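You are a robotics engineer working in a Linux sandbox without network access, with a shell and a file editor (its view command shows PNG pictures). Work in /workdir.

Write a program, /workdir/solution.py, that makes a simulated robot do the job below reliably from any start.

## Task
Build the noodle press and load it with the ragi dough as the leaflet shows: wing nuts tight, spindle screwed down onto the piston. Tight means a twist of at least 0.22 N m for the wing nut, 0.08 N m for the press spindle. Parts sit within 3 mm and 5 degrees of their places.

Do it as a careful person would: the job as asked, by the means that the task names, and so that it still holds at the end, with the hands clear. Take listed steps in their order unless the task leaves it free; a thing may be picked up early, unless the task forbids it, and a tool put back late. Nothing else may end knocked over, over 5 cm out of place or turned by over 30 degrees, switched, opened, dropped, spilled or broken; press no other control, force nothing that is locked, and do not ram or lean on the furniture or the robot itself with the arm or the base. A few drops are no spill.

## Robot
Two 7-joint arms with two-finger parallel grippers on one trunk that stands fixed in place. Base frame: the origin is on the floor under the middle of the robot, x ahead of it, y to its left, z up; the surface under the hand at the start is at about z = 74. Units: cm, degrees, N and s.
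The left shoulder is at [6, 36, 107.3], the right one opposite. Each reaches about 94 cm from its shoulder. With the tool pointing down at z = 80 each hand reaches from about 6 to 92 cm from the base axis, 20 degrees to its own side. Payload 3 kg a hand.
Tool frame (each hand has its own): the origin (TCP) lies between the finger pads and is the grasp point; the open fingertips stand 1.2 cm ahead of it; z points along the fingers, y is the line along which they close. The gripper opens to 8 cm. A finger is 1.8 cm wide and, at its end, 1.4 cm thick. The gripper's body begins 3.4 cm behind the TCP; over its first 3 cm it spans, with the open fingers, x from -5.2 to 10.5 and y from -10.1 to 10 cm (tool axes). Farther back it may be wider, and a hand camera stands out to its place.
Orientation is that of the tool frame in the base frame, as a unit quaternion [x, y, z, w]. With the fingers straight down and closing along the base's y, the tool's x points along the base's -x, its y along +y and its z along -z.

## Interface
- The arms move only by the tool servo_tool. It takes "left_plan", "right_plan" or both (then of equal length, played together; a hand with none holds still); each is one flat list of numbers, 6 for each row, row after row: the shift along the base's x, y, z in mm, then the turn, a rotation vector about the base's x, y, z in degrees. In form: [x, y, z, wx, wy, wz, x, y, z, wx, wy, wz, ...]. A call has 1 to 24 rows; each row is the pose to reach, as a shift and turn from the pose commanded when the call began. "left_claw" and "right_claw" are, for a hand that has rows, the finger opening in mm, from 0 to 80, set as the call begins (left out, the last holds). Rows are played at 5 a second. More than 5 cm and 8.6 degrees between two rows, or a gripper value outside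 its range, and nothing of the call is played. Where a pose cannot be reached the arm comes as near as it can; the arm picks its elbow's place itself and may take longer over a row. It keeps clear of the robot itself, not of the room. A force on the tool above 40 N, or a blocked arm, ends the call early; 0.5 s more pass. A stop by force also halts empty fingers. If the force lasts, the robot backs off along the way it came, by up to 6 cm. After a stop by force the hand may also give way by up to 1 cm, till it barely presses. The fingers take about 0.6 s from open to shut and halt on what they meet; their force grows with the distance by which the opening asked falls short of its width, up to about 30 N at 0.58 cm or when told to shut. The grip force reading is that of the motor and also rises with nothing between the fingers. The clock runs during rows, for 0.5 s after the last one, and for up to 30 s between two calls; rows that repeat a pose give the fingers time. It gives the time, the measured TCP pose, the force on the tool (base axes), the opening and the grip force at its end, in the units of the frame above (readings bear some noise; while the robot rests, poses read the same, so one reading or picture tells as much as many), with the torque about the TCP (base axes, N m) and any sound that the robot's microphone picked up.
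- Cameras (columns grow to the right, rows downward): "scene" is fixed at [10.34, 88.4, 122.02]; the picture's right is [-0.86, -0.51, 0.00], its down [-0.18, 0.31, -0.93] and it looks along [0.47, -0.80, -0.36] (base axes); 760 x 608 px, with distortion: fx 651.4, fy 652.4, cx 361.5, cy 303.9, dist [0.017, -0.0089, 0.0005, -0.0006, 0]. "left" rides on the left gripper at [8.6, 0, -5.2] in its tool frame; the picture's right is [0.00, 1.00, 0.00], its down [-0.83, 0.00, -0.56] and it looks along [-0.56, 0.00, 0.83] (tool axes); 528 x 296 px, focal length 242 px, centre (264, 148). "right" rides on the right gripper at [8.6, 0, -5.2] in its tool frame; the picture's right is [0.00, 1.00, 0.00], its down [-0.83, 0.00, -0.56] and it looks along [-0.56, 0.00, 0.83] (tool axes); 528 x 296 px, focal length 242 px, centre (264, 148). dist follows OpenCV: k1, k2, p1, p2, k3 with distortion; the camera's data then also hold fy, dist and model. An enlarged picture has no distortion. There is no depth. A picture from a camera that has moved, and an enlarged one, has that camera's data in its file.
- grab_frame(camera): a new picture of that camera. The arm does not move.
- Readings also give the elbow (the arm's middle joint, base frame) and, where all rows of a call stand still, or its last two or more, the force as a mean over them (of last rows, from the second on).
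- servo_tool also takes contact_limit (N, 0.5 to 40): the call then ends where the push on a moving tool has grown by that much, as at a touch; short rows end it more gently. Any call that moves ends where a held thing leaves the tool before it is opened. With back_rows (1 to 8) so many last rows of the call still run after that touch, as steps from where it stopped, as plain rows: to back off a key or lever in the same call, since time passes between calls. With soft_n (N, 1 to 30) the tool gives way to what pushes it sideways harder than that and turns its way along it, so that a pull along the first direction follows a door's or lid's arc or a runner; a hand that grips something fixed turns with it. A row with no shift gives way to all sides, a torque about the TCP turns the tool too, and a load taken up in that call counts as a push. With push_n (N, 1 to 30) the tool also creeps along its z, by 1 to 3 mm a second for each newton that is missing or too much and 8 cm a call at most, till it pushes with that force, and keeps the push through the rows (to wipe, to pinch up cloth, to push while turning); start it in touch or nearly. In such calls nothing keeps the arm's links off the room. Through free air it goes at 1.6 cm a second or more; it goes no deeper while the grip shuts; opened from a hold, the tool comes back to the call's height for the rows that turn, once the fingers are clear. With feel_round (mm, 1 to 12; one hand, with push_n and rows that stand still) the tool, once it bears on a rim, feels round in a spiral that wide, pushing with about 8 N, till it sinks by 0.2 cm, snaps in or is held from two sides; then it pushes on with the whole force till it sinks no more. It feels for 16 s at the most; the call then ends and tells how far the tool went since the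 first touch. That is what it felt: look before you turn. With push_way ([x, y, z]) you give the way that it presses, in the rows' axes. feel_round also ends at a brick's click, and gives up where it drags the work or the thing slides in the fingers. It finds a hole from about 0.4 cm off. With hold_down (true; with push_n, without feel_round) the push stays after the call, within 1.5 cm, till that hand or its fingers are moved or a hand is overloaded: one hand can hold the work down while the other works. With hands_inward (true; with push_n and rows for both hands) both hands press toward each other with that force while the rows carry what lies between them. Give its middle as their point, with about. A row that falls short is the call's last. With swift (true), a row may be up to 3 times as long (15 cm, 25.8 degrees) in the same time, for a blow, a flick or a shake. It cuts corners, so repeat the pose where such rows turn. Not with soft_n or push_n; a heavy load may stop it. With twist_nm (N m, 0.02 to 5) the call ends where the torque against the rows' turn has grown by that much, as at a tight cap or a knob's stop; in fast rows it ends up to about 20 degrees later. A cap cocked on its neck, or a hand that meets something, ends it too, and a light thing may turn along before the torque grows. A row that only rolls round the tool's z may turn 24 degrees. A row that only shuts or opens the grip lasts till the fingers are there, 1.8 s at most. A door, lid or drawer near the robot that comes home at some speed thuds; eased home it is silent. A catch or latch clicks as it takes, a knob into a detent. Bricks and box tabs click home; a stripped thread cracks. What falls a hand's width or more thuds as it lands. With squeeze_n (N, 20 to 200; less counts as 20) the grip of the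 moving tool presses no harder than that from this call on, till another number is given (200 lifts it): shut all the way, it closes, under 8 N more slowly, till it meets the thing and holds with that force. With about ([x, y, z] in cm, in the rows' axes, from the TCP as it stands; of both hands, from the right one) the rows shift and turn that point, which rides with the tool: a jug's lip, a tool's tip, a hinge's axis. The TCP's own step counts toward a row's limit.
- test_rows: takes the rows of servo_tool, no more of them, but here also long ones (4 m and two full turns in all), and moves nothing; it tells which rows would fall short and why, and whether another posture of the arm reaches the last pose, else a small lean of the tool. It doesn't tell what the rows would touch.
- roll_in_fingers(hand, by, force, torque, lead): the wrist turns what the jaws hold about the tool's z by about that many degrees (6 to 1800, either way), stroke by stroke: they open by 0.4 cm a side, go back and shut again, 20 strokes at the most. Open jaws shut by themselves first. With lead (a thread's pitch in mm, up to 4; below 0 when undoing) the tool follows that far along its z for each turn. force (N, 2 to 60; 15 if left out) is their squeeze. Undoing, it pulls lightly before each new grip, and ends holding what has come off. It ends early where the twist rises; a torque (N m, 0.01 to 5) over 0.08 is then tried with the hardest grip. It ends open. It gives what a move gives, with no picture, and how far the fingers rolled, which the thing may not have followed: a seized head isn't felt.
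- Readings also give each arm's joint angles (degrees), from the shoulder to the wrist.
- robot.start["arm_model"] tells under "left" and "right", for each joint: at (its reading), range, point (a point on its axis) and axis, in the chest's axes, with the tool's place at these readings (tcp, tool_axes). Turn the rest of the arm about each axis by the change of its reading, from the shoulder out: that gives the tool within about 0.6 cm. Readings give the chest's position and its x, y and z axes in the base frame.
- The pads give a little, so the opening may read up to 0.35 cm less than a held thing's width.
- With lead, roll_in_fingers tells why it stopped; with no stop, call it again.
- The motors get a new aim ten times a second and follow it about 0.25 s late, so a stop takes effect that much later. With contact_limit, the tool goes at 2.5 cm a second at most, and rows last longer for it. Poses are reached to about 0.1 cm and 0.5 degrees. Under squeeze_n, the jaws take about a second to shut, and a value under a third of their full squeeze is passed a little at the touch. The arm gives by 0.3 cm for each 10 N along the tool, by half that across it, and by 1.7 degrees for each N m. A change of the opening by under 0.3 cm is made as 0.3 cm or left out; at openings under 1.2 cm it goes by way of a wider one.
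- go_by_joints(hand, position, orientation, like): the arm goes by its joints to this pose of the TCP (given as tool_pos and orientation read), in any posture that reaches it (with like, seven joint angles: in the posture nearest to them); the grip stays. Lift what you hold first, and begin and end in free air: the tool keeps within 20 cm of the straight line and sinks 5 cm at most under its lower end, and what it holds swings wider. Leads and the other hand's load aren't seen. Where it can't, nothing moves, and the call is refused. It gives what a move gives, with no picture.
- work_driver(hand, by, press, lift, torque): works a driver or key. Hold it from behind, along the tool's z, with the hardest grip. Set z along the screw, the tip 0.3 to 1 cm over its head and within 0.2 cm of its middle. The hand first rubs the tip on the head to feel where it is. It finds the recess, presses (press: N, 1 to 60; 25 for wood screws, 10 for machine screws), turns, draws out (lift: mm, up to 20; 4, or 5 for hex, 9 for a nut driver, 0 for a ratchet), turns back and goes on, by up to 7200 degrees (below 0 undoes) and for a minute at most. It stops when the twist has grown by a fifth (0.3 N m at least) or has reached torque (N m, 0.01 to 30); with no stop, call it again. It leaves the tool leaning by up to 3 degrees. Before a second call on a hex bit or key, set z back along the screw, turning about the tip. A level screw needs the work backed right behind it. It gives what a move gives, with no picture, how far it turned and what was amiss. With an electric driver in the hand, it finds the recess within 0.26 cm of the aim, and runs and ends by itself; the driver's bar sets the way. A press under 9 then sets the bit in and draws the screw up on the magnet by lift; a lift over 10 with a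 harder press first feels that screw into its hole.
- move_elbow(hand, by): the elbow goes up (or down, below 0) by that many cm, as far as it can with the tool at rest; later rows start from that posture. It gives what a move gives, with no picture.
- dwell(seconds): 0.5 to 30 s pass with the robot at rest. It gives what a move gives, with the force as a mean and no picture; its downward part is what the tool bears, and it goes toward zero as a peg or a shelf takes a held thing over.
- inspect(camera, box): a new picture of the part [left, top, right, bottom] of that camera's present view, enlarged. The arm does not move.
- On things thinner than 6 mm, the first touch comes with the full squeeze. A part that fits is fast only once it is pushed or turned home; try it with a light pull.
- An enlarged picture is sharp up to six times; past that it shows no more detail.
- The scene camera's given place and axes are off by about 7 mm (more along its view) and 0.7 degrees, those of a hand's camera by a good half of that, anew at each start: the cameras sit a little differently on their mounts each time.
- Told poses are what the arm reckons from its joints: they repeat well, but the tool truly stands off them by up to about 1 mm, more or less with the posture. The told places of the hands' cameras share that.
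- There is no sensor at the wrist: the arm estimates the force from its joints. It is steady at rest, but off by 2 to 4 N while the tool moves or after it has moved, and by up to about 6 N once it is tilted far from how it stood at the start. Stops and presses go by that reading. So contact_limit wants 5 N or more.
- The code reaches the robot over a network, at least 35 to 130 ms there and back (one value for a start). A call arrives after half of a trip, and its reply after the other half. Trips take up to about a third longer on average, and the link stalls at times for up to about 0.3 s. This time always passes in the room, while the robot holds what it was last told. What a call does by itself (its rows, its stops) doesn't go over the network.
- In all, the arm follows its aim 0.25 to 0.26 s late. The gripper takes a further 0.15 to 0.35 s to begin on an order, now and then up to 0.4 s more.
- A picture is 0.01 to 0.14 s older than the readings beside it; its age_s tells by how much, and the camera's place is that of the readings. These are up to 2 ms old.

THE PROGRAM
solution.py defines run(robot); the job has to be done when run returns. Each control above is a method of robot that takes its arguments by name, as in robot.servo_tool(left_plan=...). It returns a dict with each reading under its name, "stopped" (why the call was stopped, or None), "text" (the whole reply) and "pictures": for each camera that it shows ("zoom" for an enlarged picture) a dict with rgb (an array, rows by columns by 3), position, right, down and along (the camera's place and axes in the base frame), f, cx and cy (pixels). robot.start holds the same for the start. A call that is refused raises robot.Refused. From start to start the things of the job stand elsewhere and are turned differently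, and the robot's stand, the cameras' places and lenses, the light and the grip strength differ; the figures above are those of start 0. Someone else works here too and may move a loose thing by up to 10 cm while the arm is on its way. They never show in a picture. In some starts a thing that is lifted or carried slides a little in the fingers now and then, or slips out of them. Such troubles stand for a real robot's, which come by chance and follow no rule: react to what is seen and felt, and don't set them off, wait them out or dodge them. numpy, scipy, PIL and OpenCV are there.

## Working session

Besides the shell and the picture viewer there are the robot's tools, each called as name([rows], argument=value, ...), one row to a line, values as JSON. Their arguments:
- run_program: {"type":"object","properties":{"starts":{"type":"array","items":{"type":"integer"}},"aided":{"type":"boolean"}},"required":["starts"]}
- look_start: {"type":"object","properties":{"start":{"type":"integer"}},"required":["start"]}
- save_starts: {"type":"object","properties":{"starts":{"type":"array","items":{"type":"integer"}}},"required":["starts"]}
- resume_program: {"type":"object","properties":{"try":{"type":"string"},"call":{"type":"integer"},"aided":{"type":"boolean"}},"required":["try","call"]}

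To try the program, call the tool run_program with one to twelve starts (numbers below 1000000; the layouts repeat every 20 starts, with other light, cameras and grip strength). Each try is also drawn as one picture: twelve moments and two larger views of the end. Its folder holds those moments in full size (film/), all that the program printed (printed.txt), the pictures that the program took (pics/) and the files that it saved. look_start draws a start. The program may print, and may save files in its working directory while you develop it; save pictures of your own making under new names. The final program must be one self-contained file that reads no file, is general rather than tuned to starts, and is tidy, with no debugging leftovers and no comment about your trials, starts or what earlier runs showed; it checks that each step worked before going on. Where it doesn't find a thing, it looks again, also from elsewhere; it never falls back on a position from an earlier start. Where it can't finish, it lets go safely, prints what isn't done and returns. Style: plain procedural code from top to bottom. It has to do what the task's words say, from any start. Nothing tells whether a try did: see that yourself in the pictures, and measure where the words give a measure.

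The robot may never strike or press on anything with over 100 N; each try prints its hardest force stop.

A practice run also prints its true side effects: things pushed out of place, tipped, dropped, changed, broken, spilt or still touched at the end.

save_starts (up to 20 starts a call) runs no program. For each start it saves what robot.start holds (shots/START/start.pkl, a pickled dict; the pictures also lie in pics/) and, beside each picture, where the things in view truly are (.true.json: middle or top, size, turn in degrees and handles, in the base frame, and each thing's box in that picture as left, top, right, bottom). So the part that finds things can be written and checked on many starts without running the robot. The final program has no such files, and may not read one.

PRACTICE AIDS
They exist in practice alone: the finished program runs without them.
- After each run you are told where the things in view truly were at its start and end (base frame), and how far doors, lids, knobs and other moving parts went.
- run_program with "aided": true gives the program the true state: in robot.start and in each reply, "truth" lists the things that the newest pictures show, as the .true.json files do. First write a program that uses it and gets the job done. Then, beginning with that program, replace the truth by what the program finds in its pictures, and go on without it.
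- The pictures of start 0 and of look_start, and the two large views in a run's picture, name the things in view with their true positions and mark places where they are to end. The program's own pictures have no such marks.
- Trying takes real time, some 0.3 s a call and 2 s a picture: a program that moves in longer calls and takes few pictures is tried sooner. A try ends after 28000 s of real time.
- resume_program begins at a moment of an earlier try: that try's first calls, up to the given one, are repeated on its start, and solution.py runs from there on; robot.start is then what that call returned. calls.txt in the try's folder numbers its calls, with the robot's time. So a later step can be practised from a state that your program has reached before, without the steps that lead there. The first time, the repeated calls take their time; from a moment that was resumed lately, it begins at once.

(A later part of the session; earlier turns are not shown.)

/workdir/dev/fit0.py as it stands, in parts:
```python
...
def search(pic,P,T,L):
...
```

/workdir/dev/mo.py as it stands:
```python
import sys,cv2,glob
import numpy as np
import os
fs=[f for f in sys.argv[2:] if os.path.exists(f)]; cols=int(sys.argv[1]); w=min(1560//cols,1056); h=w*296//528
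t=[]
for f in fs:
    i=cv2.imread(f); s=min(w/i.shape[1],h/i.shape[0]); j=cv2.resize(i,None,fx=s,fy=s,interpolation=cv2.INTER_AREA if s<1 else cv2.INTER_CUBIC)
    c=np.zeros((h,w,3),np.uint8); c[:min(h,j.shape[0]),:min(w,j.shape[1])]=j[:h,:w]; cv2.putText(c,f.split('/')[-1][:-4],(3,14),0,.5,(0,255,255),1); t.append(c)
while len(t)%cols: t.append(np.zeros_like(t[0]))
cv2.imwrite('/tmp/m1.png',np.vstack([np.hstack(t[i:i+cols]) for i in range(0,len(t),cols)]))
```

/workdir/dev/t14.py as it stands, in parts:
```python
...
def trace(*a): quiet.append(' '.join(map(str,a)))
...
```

```bash
cd /workdir && awk '/===== 16/{f=1} f' runs/075_start191/trace.txt | grep -v "   >\|spot" | sed 's/stopped in row \([0-9]*\) ([a-z]* hand): the/r\1/' | cut -c1-150 | head -50
```

```text
[1042 1558] ===== 16 spindle
[1049 1566] sight spindle   0.07   0.06   0.22 rv [0.   0.01 0.68] 0.80
[1051 1570] sight spindle   0.12  -0.01   0.21 rv [0.01 0.01 0.26] 0.84
[1053 1574] gripped p [48.66 54.23 82.46] rv [  0.12   0.12 -53.49] F [0.2, 2.2, 0.9] Tz -0.03 gap 1.91 27.8
[1054 1574] held spindle   0.00  -0.03  -0.15 rv [ 3.29 -0.94 -0.24] 0.79 gap 1.91 
[1056 1575] held spindle   0.00  -0.03  -0.01 rv [ 0.46 -0.04  0.47] 0.64 gap 1.91 
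[1056 1575] way 13 13 13 13 13 13 10 10 10 12 27 27 27 27 27 27 27 27
[1060 1583] held spindle   0.00   0.06  -0.01 rv [ 1.47 -0.2   0.15] 0.63 gap 1.91 
[1062 1583] press  -0.03  -0.03  -0.02 rv [-0.    0.   -0.04] 0.80
[1063 1585] err [-0.08  0.11  0.35] [0.04 0.1  0.1 ]
[1064 1586] STOP r6 force on the tool changed by as much as was asked; the commanded p
[1065 1588] STOP r6 force on the tool changed by as much as was asked; the commanded p
[1065 1588] touch 0.23 p [62.8  25.04 98.12] rv [ 4.11  4.36 64.75] F [1.1, 0.5, 0.0] Tz 0.07 gap 1.91 27.7
[1067 1593] turned 0.21 p [62.87 25.03 98.1 ] rv [ -1.55   5.72 -55.19] F [1.6, 1.3, 4.7] Tz -0.05 gap 1.91 27.9
[1068 1596] turned 0.20 p [62.91 25.02 98.09] rv [  -8.25    1.75 -175.1 ] F [0.4, 2.2, 8.3] Tz 0.02 gap 1.91 28.0
[1069 1599] pull 0.37 p [62.78 25.01 98.46] rv [  -8.42    1.58 -174.98] F [0.4, 1.0, -3.5] Tz 0.05 gap 1.91 27.5
[1069 1599] way 27 27 27 27 27 27 27 27 27 27 27 27 27 27 27 27 27 27 27 27 27 27 27 27 27 27 27 27 27 27 27 27 27 27
[1073 1608] held spindle   0.00   0.01   0.11 rv [ 0.57 -0.43 -2.99] 0.60 gap 1.89 
[1075 1608] press  -0.00  -0.03  -0.02 rv [-0.    0.   -0.01] 0.78
[1076 1610] err [-0.11  0.06  0.37] [ 0.23 -0.02  0.24]
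[1077 1612] STOP r6 force on the tool changed by as much as was asked; the commanded p
[1078 1614] STOP r6 force on the tool changed by as much as was asked; the commanded p
[1078 1614] touch 0.26 p [62.81 24.96 98.25] rv [ 4.34  4.94 62.06] F [1.1, 2.0, 0.4] Tz 0.04 gap 1.89 28.3
[1080 1618] turned 0.25 p [62.85 25.04 98.24] rv [ -2.04   5.99 -58.31] F [0.4, 3.5, 5.9] Tz -0.03 gap 1.89 28.2
[1081 1622] turned 0.27 p [62.88 24.96 98.26] rv [  -8.91    1.43 -178.05] F [1.4, 4.4, 8.6] Tz -0.05 gap 1.89 27.8
[1082 1624] pull 0.38 p [62.8  25.03 98.64] rv [  -9.26    1.6  -177.92] F [-0.3, 2.4, -1.9] Tz -0.07 gap 1.89 27.7
[1082 1624] way 27 27 27 27 27 27 27 27 27 27 27 27 27 27 27 27 27 27 27 27 27 27 27 27 27 27 27 27 27 27 27 27 27 27
[1086 1634] held spindle   0.00  -0.00  -0.02 rv [ 0.1   2.67 -1.69] 0.63 gap 1.89 
[1088 1634] press   0.00   0.00  -0.02 rv [-0.    0.   -0.01] 0.77
[1089 1636] err [-0.08  0.05  0.34] [0.15 0.08 0.07]
[1090 1637] STOP r6 force on the tool changed by as much as was asked; the commanded p
[1091 1639] STOP r6 force on the tool changed by as much as was asked; the commanded p
[1091 1639] touch 0.27 p [62.88 25.   98.25] rv [ 5.64  3.   59.9 ] F [0.7, 0.5, 1.0] Tz 0.02 gap 1.89 27.8
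[1093 1644] turned 0.26 p [62.86 25.01 98.24] rv [  0.84   6.   -60.26] F [2.0, -0.5, 4.2] Tz -0.06 gap 1.91 28.4
[1094 1647] turned 0.25 p [62.91 24.9  98.23] rv [  7.01  -4.67 179.57] F [2.4, -1.3, 8.2] Tz 0.0 gap 1.91 27.8
[1095 1650] pull 0.36 p [62.79 25.02 98.59] rv [  -7.55    5.04 -179.66] F [1.5, 0.6, -3.1] Tz -0.03 gap 1.91 28.2
[1095 1650] way 27 27 27 27 27 27 27 27 27 27 27 27 27 27 27 27 27 27 27 27 27 27 27 27 27 27 27 27 27 27 27 27 27 27
[1099 1659] held spindle   0.00   0.02  -0.01 rv [ 0.14 -0.82 -1.49] 0.63 gap 1.91 
[1101 1659] press  -0.02   0.01  -0.02 rv [-0.    0.    0.02] 0.80
[1102 1661] err [-0.1   0.03  0.32] [-0.15  0.12  0.19]
[1103 1663] STOP r5 force on the tool changed by as much as was asked; the commanded p
[1104 1664] STOP r6 force on the tool changed by as much as was asked; the commanded p
[1104 1664] touch 0.28 p [62.87 25.01 98.25] rv [ 5.15  3.59 58.57] F [0.7, 0.5, 0.9] Tz 0.06 gap 1.91 27.9
[1106 1669] turned 0.27 p [62.89 24.99 98.24] rv [ -0.12   6.38 -61.65] F [0.2, 1.3, 3.7] Tz 0.03 gap 1.91 27.9
[1107 1672] turned 0.26 p [62.87 24.92 98.23] rv [  8.2   -3.74 178.05] F [1.6, -0.3, 8.0] Tz -0.02 gap 1.91 28.0
[1108 1675] pull 0.38 p [62.78 25.04 98.61] rv [  8.38  -3.75 178.16] F [-0.4, 0.3, -2.6] Tz -0.02 gap 1.91 28.2
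[1109 1675] way 27 27 27 27 27 27 27 27 27 27 27 16 10 10 10 10 10 10 13 13 13 13 13 13 13 13 13 13
[1113 1684] held spindle  -0.00   0.05   0.20 rv [-0.39 -2.21 -0.46] 0.30 gap 1.85 
[1114 1684] block  48.58  54.24  74.03 rv [ 0. -0. -0.] 0.9188034188034188
[1115 1686] OFFAIM left  -0.20   0.12  -0.80 rv [-0.4  -0.42 -0.01] 15.602884348735012
```

```bash
cd /workdir && python dev/mo.py 3 runs/075_start184/o0593* runs/075_start184/o0596* runs/075_start184/o0602* runs/075_start184/o0604* runs/075_start191/o1054* runs/075_start191/o1060* runs/075_start191/o1062* runs/075_start191/o1101* runs/075_start191/o1113*
```

```text
(no output)
```

View /tmp/m1.png

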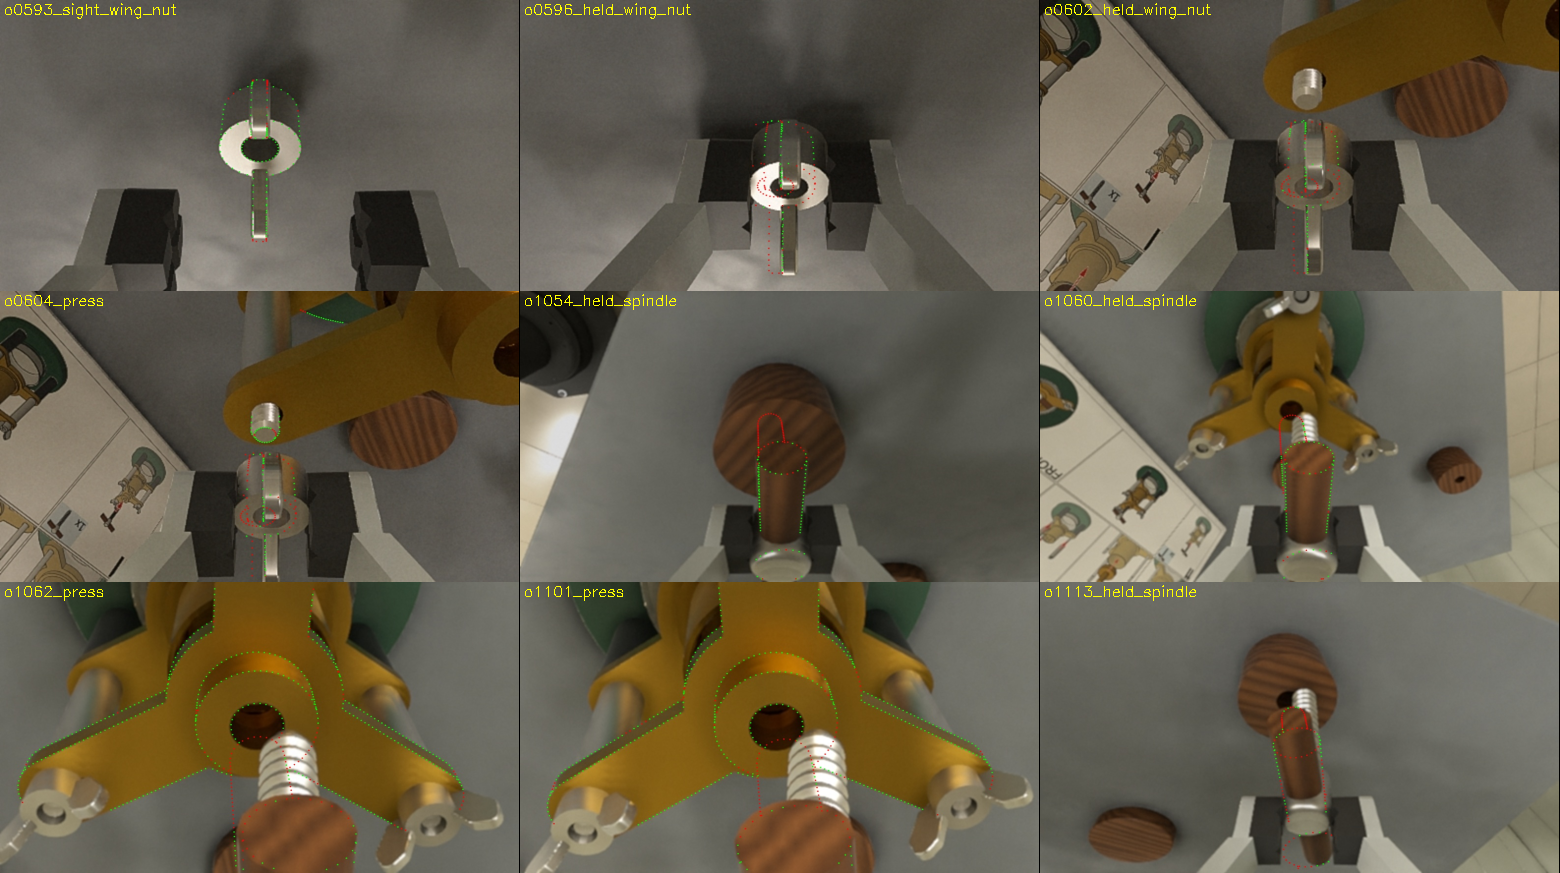

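```bash
cd /workdir && cat src/c_fit.py | sed -n 1,222p; sed -n '/^def put_back/,/^def standing/p' src/h_steps.py; cat dev/t33.py; cat dev/util.py | head -40
```

```text
# ---------------------------------------------------------------- fitting shapes to pictures

TINT = 1.0


def prepared(raw, hand):
    """A picture with its camera's told pose and a smoothed, logarithmic copy to look for edges in."""
    told = shift(*raw["position"])
    told[:3, :3] = Rotation.from_matrix(np.array([raw["right"], raw["down"], raw["along"]]).T).as_matrix()
    smooth = cv2.GaussianBlur(np.log(raw["rgb"].astype(np.float32) + 25), (0, 0), 1.0)
    smooth += TINT * (smooth - smooth.mean(2, keepdims=True))
    grain = float(np.median(np.linalg.norm(smooth[:, 2:] - smooth[:, :-2], axis=2))) / 2
    return {"hand": hand, "told": told, "rgb": raw["rgb"], "smooth": smooth, "faint": max(0.008, 3 * grain),
            "f": raw["f"], "centre": np.array([raw["cx"], raw["cy"]]), "blockers": []}


def camera(picture):
    return picture["told"] @ state["mount"][picture["hand"]]


def project(picture, points):
    """The pixels and depths of points."""
    local = apply(inverse(camera(picture)), points)
    depth = np.maximum(local[..., 2:], 0.5)
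    return picture["centre"] + picture["f"] * local[..., :2] / depth, depth[..., 0]


def in_frame(picture, pixels, border=3):
    height, width = picture["rgb"].shape[:2]
    return ((pixels > border) & (pixels < [width - border, height - border])).all(-1)


def sample(image, pixels):
    pixels = (pixels - 0.5).astype(np.float32)
    return cv2.remap(image, pixels[..., 0], pixels[..., 1], cv2.INTER_LINEAR, borderMode=cv2.BORDER_REPLICATE)


def hidden(form, pose, eye, points, shrink):
    """Which of the points a shape hides from the eye."""
    eye, points = apply(inverse(pose), eye), apply(inverse(pose), points)
    rays = unit(points - eye)
    offset = form["middle"] - eye
    near = np.flatnonzero(offset @ offset - (rays @ offset) ** 2 < (form["radius"] + 0.3) ** 2)
    result = np.zeros(len(points), bool)
    for solid in form["solids"] if len(near) else ():
        planes = solid["planes"]
        start = planes[:, :3] @ eye + planes[:, 3] + shrink
        end = points[near] @ planes[:, :3].T + planes[:, 3] + shrink
        crossing = start / np.where(np.abs(start - end) < 1e-9, 1e-9, start - end)
        enters = np.where(start > 0, np.where(end > 0, 2.0, crossing), 0.0).max(1)
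        leaves = np.where((start <= 0) & (end > 0), crossing, 1.0).min(1)
        result[near[enters < leaves]] = True
    return result


def outline_of(form, eye):
    """The edge points of a shape that show from an eye, given in the shape's own frame."""
    edges = form["edges"]
    toward = eye - edges[:, :3]
    first, second = (edges[:, 6:9] * toward).sum(1) > 0, (edges[:, 9:12] * toward).sum(1) > 0
    edges = edges[(first != second) | (first & second & (edges[:, 12] > 0))]
    return edges[~hidden(form, np.eye(4), eye, edges[:, :3], 0.025)]


def in_view(picture, points, blockers=()):
    """Which of the points a picture can show."""
    keep = in_frame(picture, project(picture, points)[0])
    for form, pose in [*picture["blockers"], *blockers]:
        if keep.any():
            keep[keep] = ~hidden(form, pose, camera(picture)[:3, 3], points[keep], 0.025)
    return keep


def visible_edges(picture, form, pose, blockers=()):
    """The edge points of a shape that a picture can show, and their directions, in the base frame."""
    edges = outline_of(form, apply(inverse(pose), camera(picture)[:3, 3]))
    points, directions = apply(pose, edges[:, :3]), edges[:, 3:6] @ pose[:3, :3].T
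    keep = in_view(picture, points, blockers)
    return points[keep], directions[keep]


def edge_normals(picture, points, directions):
    pixels, depth = project(picture, points)
    along = unit(project(picture, points + 0.01 * directions)[0] - pixels)
    return pixels, depth, along, np.c_[-along[:, 1], along[:, 0]]


def match_edges(picture, points, directions, reach):
    """Looks across each expected edge for a real one, no farther than reach.

    Gives for each point the way across the edge in space, how far the real edge lies that way,
    whether there is one, and the size of a pixel there.
    """
    pixels, depth, along, across = edge_normals(picture, points, directions)
    pixel = depth / picture["f"]
    span = max(2.5, reach / np.median(pixel))
    steps = np.arange(-span - 1, span + 1.01, 0.5)
    lines = pixels[:, None] + across[:, None] * steps[:, None]
    before, middle, after = (sample(picture["smooth"], lines + k * along[:, None]) for k in (-1.5, 0, 1.5))
    profile = (before + middle + after) / 3
    slope = np.linalg.norm(profile[:, 2:] - profile[:, :-2], axis=2)
    drift = np.linalg.norm(after - before, axis=2)[:, 2:-2] / 3
    strength, steps = slope[:, 1:-1], steps[2:-2]
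    peaks = (strength >= slope[:, 2:]) & (strength > slope[:, :-2]) & (strength > picture["faint"])
    peaks &= drift < 0.5 * strength
    merit = np.where(peaks, np.sqrt(np.minimum(strength, 0.1)) * np.exp(-(steps / span) ** 2), 0)
    best, rows = merit.argmax(1), np.arange(len(points))
    a, b, c = (slope[rows, best + k] for k in range(3))
    offset = steps[best] + np.clip(0.25 * (a - c) / np.minimum(a - 2 * b + c, -1e-9), -0.25, 0.25)
    ray = (pixels - picture["centre"]) / picture["f"]
    way = np.c_[across, -(across * ray).sum(1)] @ camera(picture)[:3, :3].T
    return way, offset * pixel, merit.max(1) > 0, pixel


def edge_equations(picture, form, pose, reach, blockers=()):
    """Weighted equations way * movement = offset for the edge points of a shape in one picture."""
    points, directions = visible_edges(picture, form, pose, blockers)
    if len(points) < 8:
        return np.zeros((0, 3)), np.zeros((0, 3)), np.zeros(0), np.zeros(0), np.zeros(0, bool)
    way, offset, found, pixel = match_edges(picture, points, directions, reach)
    noise = 0.015 + 0.4 * pixel
    weight = found / (1 + (offset / np.maximum(0.4 * reach, noise)) ** 2) ** 2 / noise ** 2
    return points, way, offset, weight * min(1.0, 40 / len(points)), found & (np.abs(offset) < 0.04 + pixel)


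def rigid_rows(points, way, frame):
    """How a small shift and turn (in degrees) of a frame moves points along their ways."""
    axes = frame[:3, :3]
    return np.c_[way @ axes, np.radians(np.cross(points - frame[:3, 3], way) @ axes)]


def moved(pose, frame, step):
    return frame @ shift(*step[:3]) @ turn(*step[3:]) @ inverse(frame) @ pose


def fit(pictures, form, guess, freedom, reach=0.4, frame=None, blockers=()):
    """Fits a shape to pictures. Gives its pose and the share of its edges that were matched.

    Freedom is how far the guess may be off along and about the axes of the frame.
    """
    frame = shift(*guess[:3, 3]) if frame is None else frame
    prior = np.diag(1 / np.square(freedom))
    total, matched = np.zeros(6), []
    for share in (1, 1, 0.6, 0.6, 0.35, 0.2, 0.1):
        pose = moved(guess, frame, total)
        normal, pull, matched = prior.copy(), -prior @ total, []
        for picture in pictures:
            points, way, offset, weight, good = edge_equations(picture, form, pose, reach * share, blockers)
            rows = rigid_rows(points, way, frame @ shift(*total[:3]))
            normal += rows.T @ (rows * weight[:, None])
            pull += rows.T @ (offset * weight)
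            matched.extend(good)
        if len(matched) < 20:
            return guess, 0.0
        total += np.linalg.solve(normal, pull)
    return moved(guess, frame, total), float(np.mean(matched))


def share_of(result):
    return result[1]


def best_shift(pictures, form, pose, shifts, step):
    """Tries a shape at these shifts of a pose. Gives the best pose and the contrast across its edges there."""
    contrast, count = np.zeros(len(shifts)), np.zeros(len(shifts))
    for picture in pictures:
        edges = outline_of(form, apply(inverse(pose), camera(picture)[:3, 3]))
        edges = edges[::1 + len(edges) // 200]
        for other, other_pose in picture["blockers"]:
            edges = edges[~hidden(other, other_pose, camera(picture)[:3, 3], apply(pose, edges[:, :3]), 0.025)]
        if len(edges) < 8:
            continue
        points = apply(pose, edges[:, :3])
        _, depth, _, across = edge_normals(picture, points, edges[:, 3:6] @ pose[:3, :3].T)
        pixels = project(picture, points + shifts[:, None])[0]
        width = max(1.0, 0.7 * step * picture["f"] / float(np.median(depth)))
        smooth = cv2.GaussianBlur(picture["smooth"], (0, 0), 0.5 * width)
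        change = np.linalg.norm(sample(smooth, pixels + width * across) - sample(smooth, pixels - width * across), axis=2)
        shown = in_frame(picture, pixels)
        contrast += (shown * change / (change + 0.1)).sum(1)
        count += shown.sum(1)
    score = contrast / (count + 0.2 * count.max() + 1)
    return shift(*shifts[score.argmax()]) @ pose, float(score.max())


def slid(pictures, form, pose, reach):
    """The pose, shifted level by up to reach to where the pictures' edges match the shape's best."""
    line = np.linspace(-reach, reach, 25)
    return best_shift(pictures, form, pose, np.array([(x, y, 0) for x in line for y in line]), reach / 12)[0]


def calibrate(hand, sightings):
    """Finds how a hand's camera sits on its mount, from (picture, fitted pose) pairs of the press base.

    Each picture may be off by a small shift of its own, as the arm's posture errs. Gives the base's pose.
    """
    count = 12 + 3 * len(sightings)
    prior = np.diag(1 / np.square([0.6, 0.6, 0.6, 0.4, 0.4, 0.4, 2, 2, 0.1, 0.05, 0.05, 10] + [0.04] * (count - 12)))
    first = sightings[0][1]
    frame = shift(first[0, 3], first[1, 3], state["table"])
    guess = frame @ turn(z=heading(first[:3, 0]))
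    matches = [edge_equations(picture, SHAPES["base"], pose, 0.05) for picture, pose in sightings]
    total = np.zeros(count)
    for _ in range(4):
        mount = shift(*total[:3]) @ turn(*total[3:6])
        normal, pull = prior.copy(), -prior @ total
        for i, ((picture, pose), (points, way, offset, weight, _)) in enumerate(zip(sightings, matches)):
            own = slice(12 + 3 * i, 15 + 3 * i)
            base = shift(*total[own]) @ moved(guess, frame, total[6:12])
            base = base @ turn(z=120 * round(rotation_vector(inverse(base) @ pose)[2] / 120))
            expected = apply(camera(picture) @ inverse(picture["told"] @ mount) @ base @ inverse(pose), points)
            rows = np.zeros((len(points), count))
            rows[:, :6] = -rigid_rows(points, way, camera(picture))
            rows[:, 6:12] = rigid_rows(points, way, frame)
            rows[:, own] = way
            normal += rows.T @ (rows * weight[:, None])
            pull += rows.T @ ((offset - (way * (expected - points)).sum(1)) * weight)
        total += np.linalg.solve(normal, pull)
    state["mount"][hand] = shift(*total[:3]) @ turn(*total[3:6])
    return moved(guess, frame, total[6:12])


def put_back(hand):
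    """Frees a hand of the part that it still holds: at a free spot if it can, else on what is under it."""
    thing = state["held"]
    shorts = {0, SIDEWAYS[thing["kind"]][2], 90} if thing["kind"] in SIDEWAYS else {0}
    for _ in range(6):
        now = tool(hand) @ state["grip"]
        lies = [stood(now, short) for short in sorted(shorts, key=lambda short: abs(short - lean(now)))]
        ends = (resting_place(hand, thing, state["grip"], lie, state["width"])
                for lie in lies if fits_table(thing["kind"], state["grip"], lie, state["width"]))
        end = next((end for end in ends if end is not None), None)
        if end is None:
            break
        if confirmed(hand, end):
            set_down(hand, end)
        if not state["held"]:
            return
    lower(hand, shift(z=state["table"] + 1.3 - aim(hand)[2, 3]) @ aim(hand), 0.6, (6,))
    thing["pose"] = tool(hand) @ state["grip"]
    let_go(hand, state["width"] + PLAY, 5)


# ---------------------------------------------------------------- putting parts into the press

def standing():
exec(open('dev/t14.py').read().split("if __name__")[0])
import re
def vec(s): return np.array([float(x) for x in s.split()])
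for d in sorted(glob.glob('runs/'+sys.argv[1]+'_start*')):
    try: load(d+'/s07.pkl')
    except Exception as e: continue
    T={t['name']:t for t in state['truth']}
    fin=(np.array(T['ragi dough']['centre'])-T['press barrel']['centre'])[:2]
    if np.linalg.norm(fin)>2: continue
    L=open(d+'/trace.txt').read().split('\n')
    i=max(k for k,l in enumerate(L) if 'centre dough' in l)
    held=[l for l in L[:i] if 'held dough' in l][-1]
    e=vec(re.search(r'TRUE err \[(.*?)\]',held).group(1))
    fr=tool(state['working'])
    yaw=heading(-fr[:3,0])
    eb=(fr[:3,:3]@e)[:2]
    b=vec(re.search(r'barrel \[(.*?)\]',L[i]).group(1)); sh=float(re.search(r'\] (\d\.\d\d) offset',L[i]).group(1)); off=vec(re.search(r'offset \[(.*?)\]',L[i]).group(1))
    kb=the('barrel')['pose'][:2,3]-np.array(T['press barrel']['centre'][:2])
    seen=kb+b[:2]
    R=turn(z=-yaw)[:2,:2]
    print(d[5:],state['working'][0],'yaw %4.0f'%yaw,'held',(R@eb).round(2),'known-true',(R@kb).round(2),'seen-true',(R@seen).round(2),'z %.2f'%b[2],sh,'pred',(R@(eb+seen)).round(2),'final',(R@fin).round(2),'resid',(R@(fin-eb-seen)).round(2))
import json,cv2,numpy as np,glob
from scipy.spatial.transform import Rotation as Rot
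np.set_printoptions(precision=3,suppress=True,linewidth=200)
def load(path):
    path=path.replace('.png','').replace('.json','')
    d=json.load(open(path+'.json'))
    d={k:(np.array(v) if isinstance(v,list) else v) for k,v in d.items()}
    d['rgb']=cv2.imread(path+'.png')[:,:,::-1].copy()
    return d
def proj(pic,P):
    q=(np.asarray(P,float)-pic['position'])@np.array([pic['right'],pic['down'],pic['along']]).T
    return np.stack([pic['cx']+pic['f']*q[...,0]/q[...,2],pic['cy']+pic.get('fy',pic['f'])*q[...,1]/q[...,2]],-1)
def mosaic(ims,cols,out,size=None):
    if size is None: size=(max(i.shape[1] for i in ims),max(i.shape[0] for i in ims))
    t=[]
    for i in ims:
        s=min(size[0]/i.shape[1],size[1]/i.shape[0])
        j=cv2.resize(i,None,fx=s,fy=s,interpolation=cv2.INTER_AREA if s<1 else cv2.INTER_CUBIC) if s!=1 else i
        c=np.zeros((size[1],size[0],3),np.uint8); c[:min(j.shape[0],size[1]),:min(j.shape[1],size[0])]=j[:size[1],:size[0]]; t.append(c)
    while len(t)%cols: t.append(np.zeros_like(t[0]))
    cv2.imwrite(out,np.vstack([np.hstack(t[i:i+cols]) for i in range(0,len(t),cols)]))
```

```bash
cd /workdir && python - <<'EOF'
import glob,re,numpy as np,collections
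S=collections.defaultdict(list); T=collections.defaultdict(list)
for d in sorted(glob.glob('runs/06[467]*_start*/trace.txt')+glob.glob('runs/075*/trace.txt')):
    L=open(d).read().split('\n'); kind=None; last=None
    for i,l in enumerate(L):
        m=re.search(r'===== \d+ (.*)',l)
        if m: kind=m[1]
        m=re.search(r'held ([a-z ]+?) +(-?[\d.]+) +(-?[\d.]+) +(-?[\d.]+) rv \[(.*?)\] ([\d.]+)',l)
        if m: last=(m[1],float(m[6]))
        if '] press ' in l and last: S[last[0]].append((last[1],d[5:17],l.split()[0]))
        m=re.search(r'\] touch (-?[\d.]+) p',l)
        if m: touch=float(m[1])
        m=re.search(r'\] pull (-?[\d.]+)',l)
        if m: T[kind].append((touch,float(m[1])<0.2,last[1],d[5:17]))
for k,v in S.items():
    a=np.array([x[0] for x in v]); print(k,len(a),np.percentile(a,[2,10,25,50,90]).round(2),[x for x in sorted(v)[:8] if x[0]<0.7])
for k,v in T.items():
    ok=np.array([x[0] for x in v if x[1]]); print(k,len(ok),np.percentile(ok,[0,10,50,90,100]).round(2),'missed',[(x[0],x[2],x[3][9:]) for x in v if not x[1]])
EOF
sed -n 1,30p dev/t14.py; ls runs/075_start191/pics | sed -n '1,3p'; ls runs/075_start191/pics | wc -l
```

```text
dish 48 [0.66 0.73 0.76 0.8  0.87] [(0.61, '067_start155', '[127'), (0.66, '064_start113', '[128'), (0.69, '066_start132', '[121')]
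leg 144 [0.91 0.93 0.95 0.98 1.  ] []
cradle 49 [0.85 0.9  0.94 0.96 0.97] []
barrel 48 [0.8  0.82 0.84 0.87 0.89] []
die 48 [0.8  0.82 0.86 0.89 0.92] []
dough 47 [0.85 0.88 0.91 0.94 0.96] []
piston 47 [0.86 0.89 0.92 0.93 0.95] []
sleeve 141 [0.79 0.87 0.9  0.94 0.98] []
head plate 48 [0.82 0.83 0.87 0.9  0.93] []
wing nut 144 [0.44 0.84 0.88 0.9  0.94] [(0.38, '075_start184', '[630'), (0.43, '075_start184', '[617'), (0.44, '075_start184', '[604'), (0.44, '075_start184', '[643'), (0.5, '067_start160', '[841')]
spindle 49 [0.63 0.79 0.84 0.87 0.89] [(0.6, '075_start191', '[1075'), (0.63, '075_start191', '[1062'), (0.63, '075_start191', '[1088'), (0.63, '075_start191', '[1101')]
wing nut 140 [-0.24 -0.19 -0.12 -0.04  0.05] missed [(-0.0, 0.44, '184'), (0.06, 0.43, '184'), (0.07, 0.38, '184'), (0.23, 0.44, '184')]
spindle 45 [-0.42 -0.28 -0.21 -0.11  0.08] missed [(0.23, 0.63, '191'), (0.26, 0.6, '191'), (0.27, 0.63, '191'), (0.28, 0.63, '191')]
exec(open('dev/lib.py').read())
import copy
quiet=[]
def trace(*a): quiet.append(' '.join(map(str,a)))
def load(p):
    state.update(pickle.load(open(p,'rb')))
    if isinstance(state['room'],tuple):
        k=pickle.load(open(p.rsplit('/',1)[0]+'/known.pkl','rb'))
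        state['room']=ConvexHull([t['pose'][:2,3] for t in k['things']]).equations
    state['beyond']=[]
def chain_of(kind,seat,only=None):
    for n in range(4):
        best=next((it for it in possible_moves(kind,seat) if it[1]),None)
        if best is None: return None
        th,(hand,start,end,width),direct=best
        if direct: return n
        grip=inverse(start)@th['pose']; pose=end@grip
        pose=stood(pose) if lean(pose)<45 else pose
        th['pose']=rested(kind,pose,middle_of(kind,pose)[:2])
    return None
if __name__=='__main__':
    rng=np.random.default_rng(int(sys.argv[1]))
    load('runs/031_start1/s14.pkl'); t=time.time(); print(chain_of('wing nut',the('base')['pose']@STEPS[15][1]),time.time()-t,quiet); 
    for trial in range(int(sys.argv[2])):
        quiet.clear()
        run_=rng.choice(['031_start2','031_start1','031_start2','028_start7'])
        i=int(rng.choice([3,5,7,8,11,11,15,15,16]))
        if i==16: run_='031_start2'
        load(f'runs/{run_}/s{i-1:02d}.pkl'); kind,place=STEPS[i]
        th=[t for t in state['things'] if t['kind']==kind and 'place' not in t][0]
000_left.json
000_left.png
000_right.json
1262
```

```bash
cd /workdir && wc -l src/*.py && diff /tmp/src_066/h_steps.py src/h_steps.py; for f in a_head b_shapes c_fit d_find e_move f_survey g_grip; do echo == $f; diff /tmp/src_066/$f.py src/$f.py; done
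```

```text
    83 src/a_head.py
   215 src/b_shapes.py
   222 src/c_fit.py
   242 src/d_find.py
   330 src/e_move.py
    94 src/f_survey.py
   194 src/g_grip.py
   668 src/h_steps.py
  2048 total
132a133,139
> def squeeze(hand):
>     """The mean grip force, once the jaws have settled."""
>     readings = [command("dwell", seconds=0.5)[hand + "_finger_force"] for _ in range(7)]
>     trace('squeeze',gap(hand),readings) #D
>     return np.mean(readings[2:])
> 
> 
134,141c141,151
<     """Closes on something soft in short steps, and no farther than it takes to feel it."""
<     for opening in width - np.array([0.28, 0.33, 0.38]):
<         for more in (0.7, 0.34, 0):
<             set_fingers(hand, opening + more)
<         squeezes = [command("dwell", seconds=0.5)[hand + "_finger_force"] for _ in range(4)]
<         trace('pinch',opening,gap(hand),squeezes) #D
<         if np.mean(squeezes) > 0.6:
<             break
---
>     """Closes on something soft till the pads just touch it, and from there by the shortest step that the jaws make.
> 
>     Jaws that meet it early in a step overshoot and dent it.
>     """
>     for opening in width - np.arange(0.03, 0.4, 0.05):
>         set_fingers(hand, opening + 0.45)
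>         set_fingers(hand, opening)
>         if squeeze(hand) > 0.28:
>             set_fingers(hand, gap(hand) - 0.3)
>             if squeeze(hand) > 0.8:
>                 break
== a_head
== b_shapes
== c_fit
== d_find
== e_move
== f_survey
== g_grip
```

```bash
cd /workdir && cat src/g_grip.py
```

```text
# ---------------------------------------------------------------- choosing grips

# For parts gripped from above across their axis: the height of the grip and their width there.
ACROSS = {"leg": (5.0, 2.3), "sleeve": (5.5, 1.8), "barrel": (5.6, 5.46), "die": (1.6, 4.72), "dough": (2.7, 3.84),
          "piston": (3.0, 1.56), "head plate": (2.15, 3.4)}
# For parts that lie on their side: the same, and how far from upright they may be let go.
SIDEWAYS = {"leg": (4.5, 2.3, 0), "sleeve": (5.2, 1.8, 0), "barrel": (4.6, 5.46, 0), "dough": (2.0, 3.84, 10),
            "piston": (2.3, 1.56, 26), "wing nut": (1.55, 4.14, 26), "spindle": (5.3, 1.4, 0)}
REVERSIBLE = ("leg", "sleeve", "dough")
SYMMETRY = {"cradle": 120, "head plate": 120, "wing nut": 180, "spindle": 180}
PLAY = 1.6


def grips(kind):
    """The tool poses, in a part's own frame, in which it goes into the press, each with the width between the pads."""
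    if kind in ACROSS:
        height, width = ACROSS[kind]
        return [(pointing_down((0, 0, height), yaw), width) for yaw in range(0, SYMMETRY.get(kind, 15), 15)]
    if kind == "dish":
        return [(shift(4.78, 0, 2.25) @ turn(y=24) @ pointing_down((0, 0, 0), side), 0.3) for side in (90, -90)]
    if kind == "cradle":
        return [(turn(z=a) @ pointing_down((3.4, 0, 1.38), side), 1.2) for a in (45, 60, 75) for side in (90, -90)]
    if kind == "wing nut":
        return [(pointing_down((0, 0, 1.55), 0), 1.76)]
    return [(pointing_down((0, 0, SPINDLE_BAR + 0.3), 0), 1.96)]


def alike(kind, pose):
    """All the poses in which a part looks as it does in this one."""
    return [pose @ turn(z=a) for a in range(0, 360, SYMMETRY.get(kind, 15))]


def reversed_pose(kind, pose):
    return pose @ shift(z=2 * SHAPES[kind]["middle"][2]) @ turn(x=180)


def stood(pose, short=0.0):
    """The pose, turned the shortest way until its z axis is this far from pointing up."""
    angle = np.degrees(np.arccos(np.clip(pose[2, 2], -1, 1))) - short
    return shift(*pose[:3, 3]) @ turn(*unit(np.cross(pose[:3, 2], UP)) * angle) @ shift(*-pose[:3, 3]) @ pose


def rested(kind, pose, spot):
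    """The pose, shifted to rest on the table with its middle over a spot. An upright spindle rests in its block."""
    corners = apply(pose, np.vstack([solid["corners"] for solid in SHAPES[kind]["solids"]]))
    floor = state["table"] + (SOCKET if kind == "spindle" and lean(pose) < 45 else 0)
    return shift(*(spot - middle_of(kind, pose)[:2]), floor - corners[:, 2].min()) @ pose


def merit(hand, pose, opening, cloud):
    """How good a tool pose is: its clearance, less for a stretched arm or a wrist turned far. Below zero it won't do."""
    if not reachable(hand, pose) or not reachable(hand, raised(pose, TRAVEL), 1):
        return -1.0
    room = clearance(hand, pose, HAND_BODY + fingers(opening), cloud) - 0.15
    ahead = wrap(heading(pose[:3, 1]) - 90 - heading(pose[:3, 3] - SHOULDERS[hand]))
    ease = (1 - abs(ahead) / 720) * np.clip((spare_reach(hand, pose) - 1.5) / 7, 0.05, 1)
    return room if room < 0 else min(room, 1.5) * ease


def best_pose(hand, poses, opening, cloud):
    return max(((merit(hand, pose, opening, cloud), pose) for pose in poses), key=first, default=(-1.0, None))


def route(kind, place, seat, cloud):
    """The best way to take an upright part straight to its seat: hand, tool poses at both ends and width. Or None."""
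    options = []
    for hand in HANDS:
        for grip, width in grips(kind):
            near, start = best_pose(hand, [pose @ grip for pose in alike(kind, place)], width + PLAY, cloud)
            ends = [shift(z=0.6) @ raised(pose @ grip, LOWEST.get(kind, 0)) for pose in alike(kind, seat)]
            far, end = best_pose(hand, ends, width + 1, cloud) if near > 0 else (-1, None)
            options.append((min(near, far) * (near + far + 4), hand, start, end, width))
    best = max(options, key=first)
    return best[1:] if best[0] > 0 else None


def finger_height(pose, opening):
    return min(apply(pose, solid["corners"])[:, 2].min() for solid in fingers(opening)) - state["table"]


def side_grips(kind, pose):
    """Grips on a part that lies or leans: a cost, the tool pose, the width, and the part with its upper end named."""
    height, width, _ = SIDEWAYS[kind]
    length = 1.45 if kind == "wing nut" else 2 * SHAPES[kind]["middle"][2]
    ends = [pose, reversed_pose(kind, pose)] if kind in REVERSIBLE else [pose]
    pinches = [(abs(roll) / 30, end, height, yaw, roll, width)
               for end in ends for yaw in (0, 180) for roll in ((0,) if kind == "wing nut" else (0, 18, -18))]
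    if length < 8 - PLAY and kind != "dough":
        pinches += [(0.5 + abs(skew) / 50, pose, length / 2, yaw + skew, 0, length + abs(skew) / 40)
                    for yaw in (90, -90) for skew in (0, 14, -14, 28, -28) if abs(skew) * length < 100]
    for cost, end, level, yaw, roll, span in pinches:
        over = pointing_down(apply(end, [0, 0, level]), heading(end[:3, 2]) + yaw) @ turn(x=roll)
        for tilt, back in product((0, -13, 13, -23, 23, -37, 37, -46, 46), (0.3, 0.7)):
            start = over @ turn(y=tilt) @ shift(z=-back)
            lift = max(0.0, 0.15 - finger_height(start, span + PLAY))
            if lift + back < 0.95:
                yield cost + abs(tilt) / 500 + (back - 0.3) / 2, shift(z=lift) @ start, span, end


def holds(kind, pose):
    """Ways to take a part and set it down again: a cost, the tool pose, the width, and how the part is let go."""
    if pose[2, 2] > 0.8:
        return [(abs(tilt) / 40, shift(z=abs(tilt) / 90) @ same @ grip @ turn(y=tilt), width, 0, pose)
                for grip, width in grips(kind) for same in alike(kind, pose) for tilt in (0, -14, 14, -26, 26, 40)]
    if kind not in SIDEWAYS:
        return []
    return [(cost + (2 if short == 90 else short / 100), start, width, short, end)
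            for cost, start, width, end in side_grips(kind, pose)
            for short in (0, 10, 18, 26, 90) if short == 90 or short <= SIDEWAYS[kind][2] and width == SIDEWAYS[kind][1]]


def free_spots(thing, cloud):
    """Places on the table, the best first: roomy, far from its edge, near the thing and in easy reach."""
    spots = np.array(list(product(np.arange(*WORK_AREA[:2], 1.5), np.arange(*WORK_AREA[2:], 1.5))))
    spots = spots[outside(spots) < 0]
    room = cKDTree(cloud[:, :2]).query(spots)[0] - SHAPES[thing["kind"]]["radius"]
    reach = np.linalg.norm(spots - SHOULDERS[HANDS[int(the("base")["pose"][1, 3] < 0)]][:2], axis=1)
    cost = (0.3 * np.maximum(np.abs(reach - 56), 14) + 0.15 * np.linalg.norm(spots - thing["pose"][:2, 3], axis=1)
            - np.minimum(np.minimum(room, 9), 4 - outside(spots)))
    chosen = []
    for i in np.argsort(cost):
        if room[i] > 1.5 and all(np.linalg.norm(spots[i] - spot) > 5 for spot in chosen):
            chosen.append(spots[i])
    return chosen[:30]


def resting_place(hand, thing, grip, lie, width, seat=None):
    """The tool pose that sets a part down, tilted as it is in lie, where it can be taken on to its seat. Or None."""
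    kind, around = thing["kind"], cloud_of(others_than(thing))
    upright = lean(lie) < 45
    for spot in [the("block")["pose"][:2, 3]] if kind == "spindle" and upright else free_spots(thing, around):
        parts = [rested(kind, turn(z=yaw) @ lie, spot) for yaw in range(0, 360, 20)]
        parts = [part for part in parts if upright or abs(wrap(heading(part[:3, 2]) - 180)) < 30]
        good, end = best_pose(hand, [part @ inverse(grip) for part in parts], width + PLAY, around)
        if good > 0.05 and (seat is None or (route(kind, stood(end @ grip), seat, around) if upright
                                             else any(takes(kind, end @ grip, around, 45, 0.4)))):
            return end
    return None


def fits_table(kind, grip, lie, width):
    """Whether a hand stays off the table, and off the part itself, when it sets down a part that is tilted so."""
    end = rested(kind, lie, np.zeros(2)) @ inverse(grip)
    return (apply(end, HAND_CORNERS)[:, 2].min() > state["table"] and finger_height(end, width) > 0.02
            and apply(end, [0, 0, -20.7])[2] > state["table"] + 8
            and gap_to(HAND_BODY[0], apply(grip, CLOUDS[kind])).min() > 0.2)


def takes(kind, pose, cloud, flattest=90, least=0.0):
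    """The holds on a part that a hand has room for: a cost, hand, tool pose, width, grip and how the part is let go."""
    for cost, start, width, short, part in sorted(holds(kind, pose), key=first):
        grip, lie = inverse(start) @ part, stood(part, short)
        cost += max(0.0, lean(lie @ inverse(grip)) - 55) / 100
        for hand in HANDS if short <= flattest and fits_table(kind, grip, lie, width) else ():
            good = merit(hand, start, width + PLAY, cloud)
            if good > least:
                yield cost - min(good, 0.6) + (hand != state["working"]) / 100, hand, start, width, grip, lie


def relay(thing, seat):
    """A way to set a part down, upright if it can be, where it is easier to take: hand, tool poses and width. Or None."""
    options = islice(takes(thing["kind"], thing["pose"], cloud_of(apart_from(thing))), 40)
    for cost, hand, start, width, grip, lie in sorted(options, key=first):
        end = resting_place(hand, thing, grip, lie, width, seat)
        if end is not None:
            trace('relay',thing["kind"],hand,'cost %.2f lean %.0f tool %.0f>%.0f width %.1f'%(cost,lean(lie),lean(start),lean(end),width),start[:3,3],end[:3,3]) #D
            thing["pose"] = start @ grip
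            return hand, start, end, width
    return None


def way_out(thing):
    """A way to draw a part, under the shut fingertips, to where it can be taken: hand, tool pose and shift. Or None."""
    kind, around = thing["kind"], cloud_of(others_than(thing))
    points, nearest = apply(thing["pose"], CLOUDS[kind]), cKDTree(around).query
    top = points[points[:, 2] > points[:, 2].max() - 0.15].mean(0)
    pressed = rested(kind, stood(thing["pose"], 90), top[:2]) if thing["pose"][2, 2] < 0 else thing["pose"]
    poses = [pointing_down(top, yaw, tilt) @ shift(0.8 * np.sign(tilt), 0, -1.2)
             for yaw, tilt in product(range(0, 360, 15), (0, 12, -12, 24, -24, 36, 48))]
    starts = [(merit(hand, pose, 0, around) * (1 - lean(pose) / 70), hand, pose) for hand in HANDS for pose in poses]
    starts = [start[1:] for start in sorted(starts, key=first, reverse=True)[:30] if start[0] > 0]
    offsets = [turn(z=way)[:3, 0] * length for way in range(0, 360, 15) for length in (4, 7, 10, 14, 19)]
    offsets = [offset for offset in offsets if outside((top + offset)[:2]) < max(2, outside(top[:2]) - 3)]
    for offset in sorted(offsets, key=lambda offset: 0.3 * np.linalg.norm(offset) - nearest(top + offset)[0]):
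        steps = [offset * t for t in np.linspace(0, 1, 2 + int(np.linalg.norm(offset) / 2))]
        gaps = [nearest(points + step)[0].min() for step in steps]
        for hand, pose in starts if min(gaps[1:]) > min(gaps[0], 0.8) else ():
            if all(merit(hand, shift(*step) @ pose, 0, around) > 0 for step in steps[::-1]):
                if any(takes(kind, shift(*offset) @ pressed, around, 90, 0.4)):
                    return hand, pose, offset
                break
    return None
```

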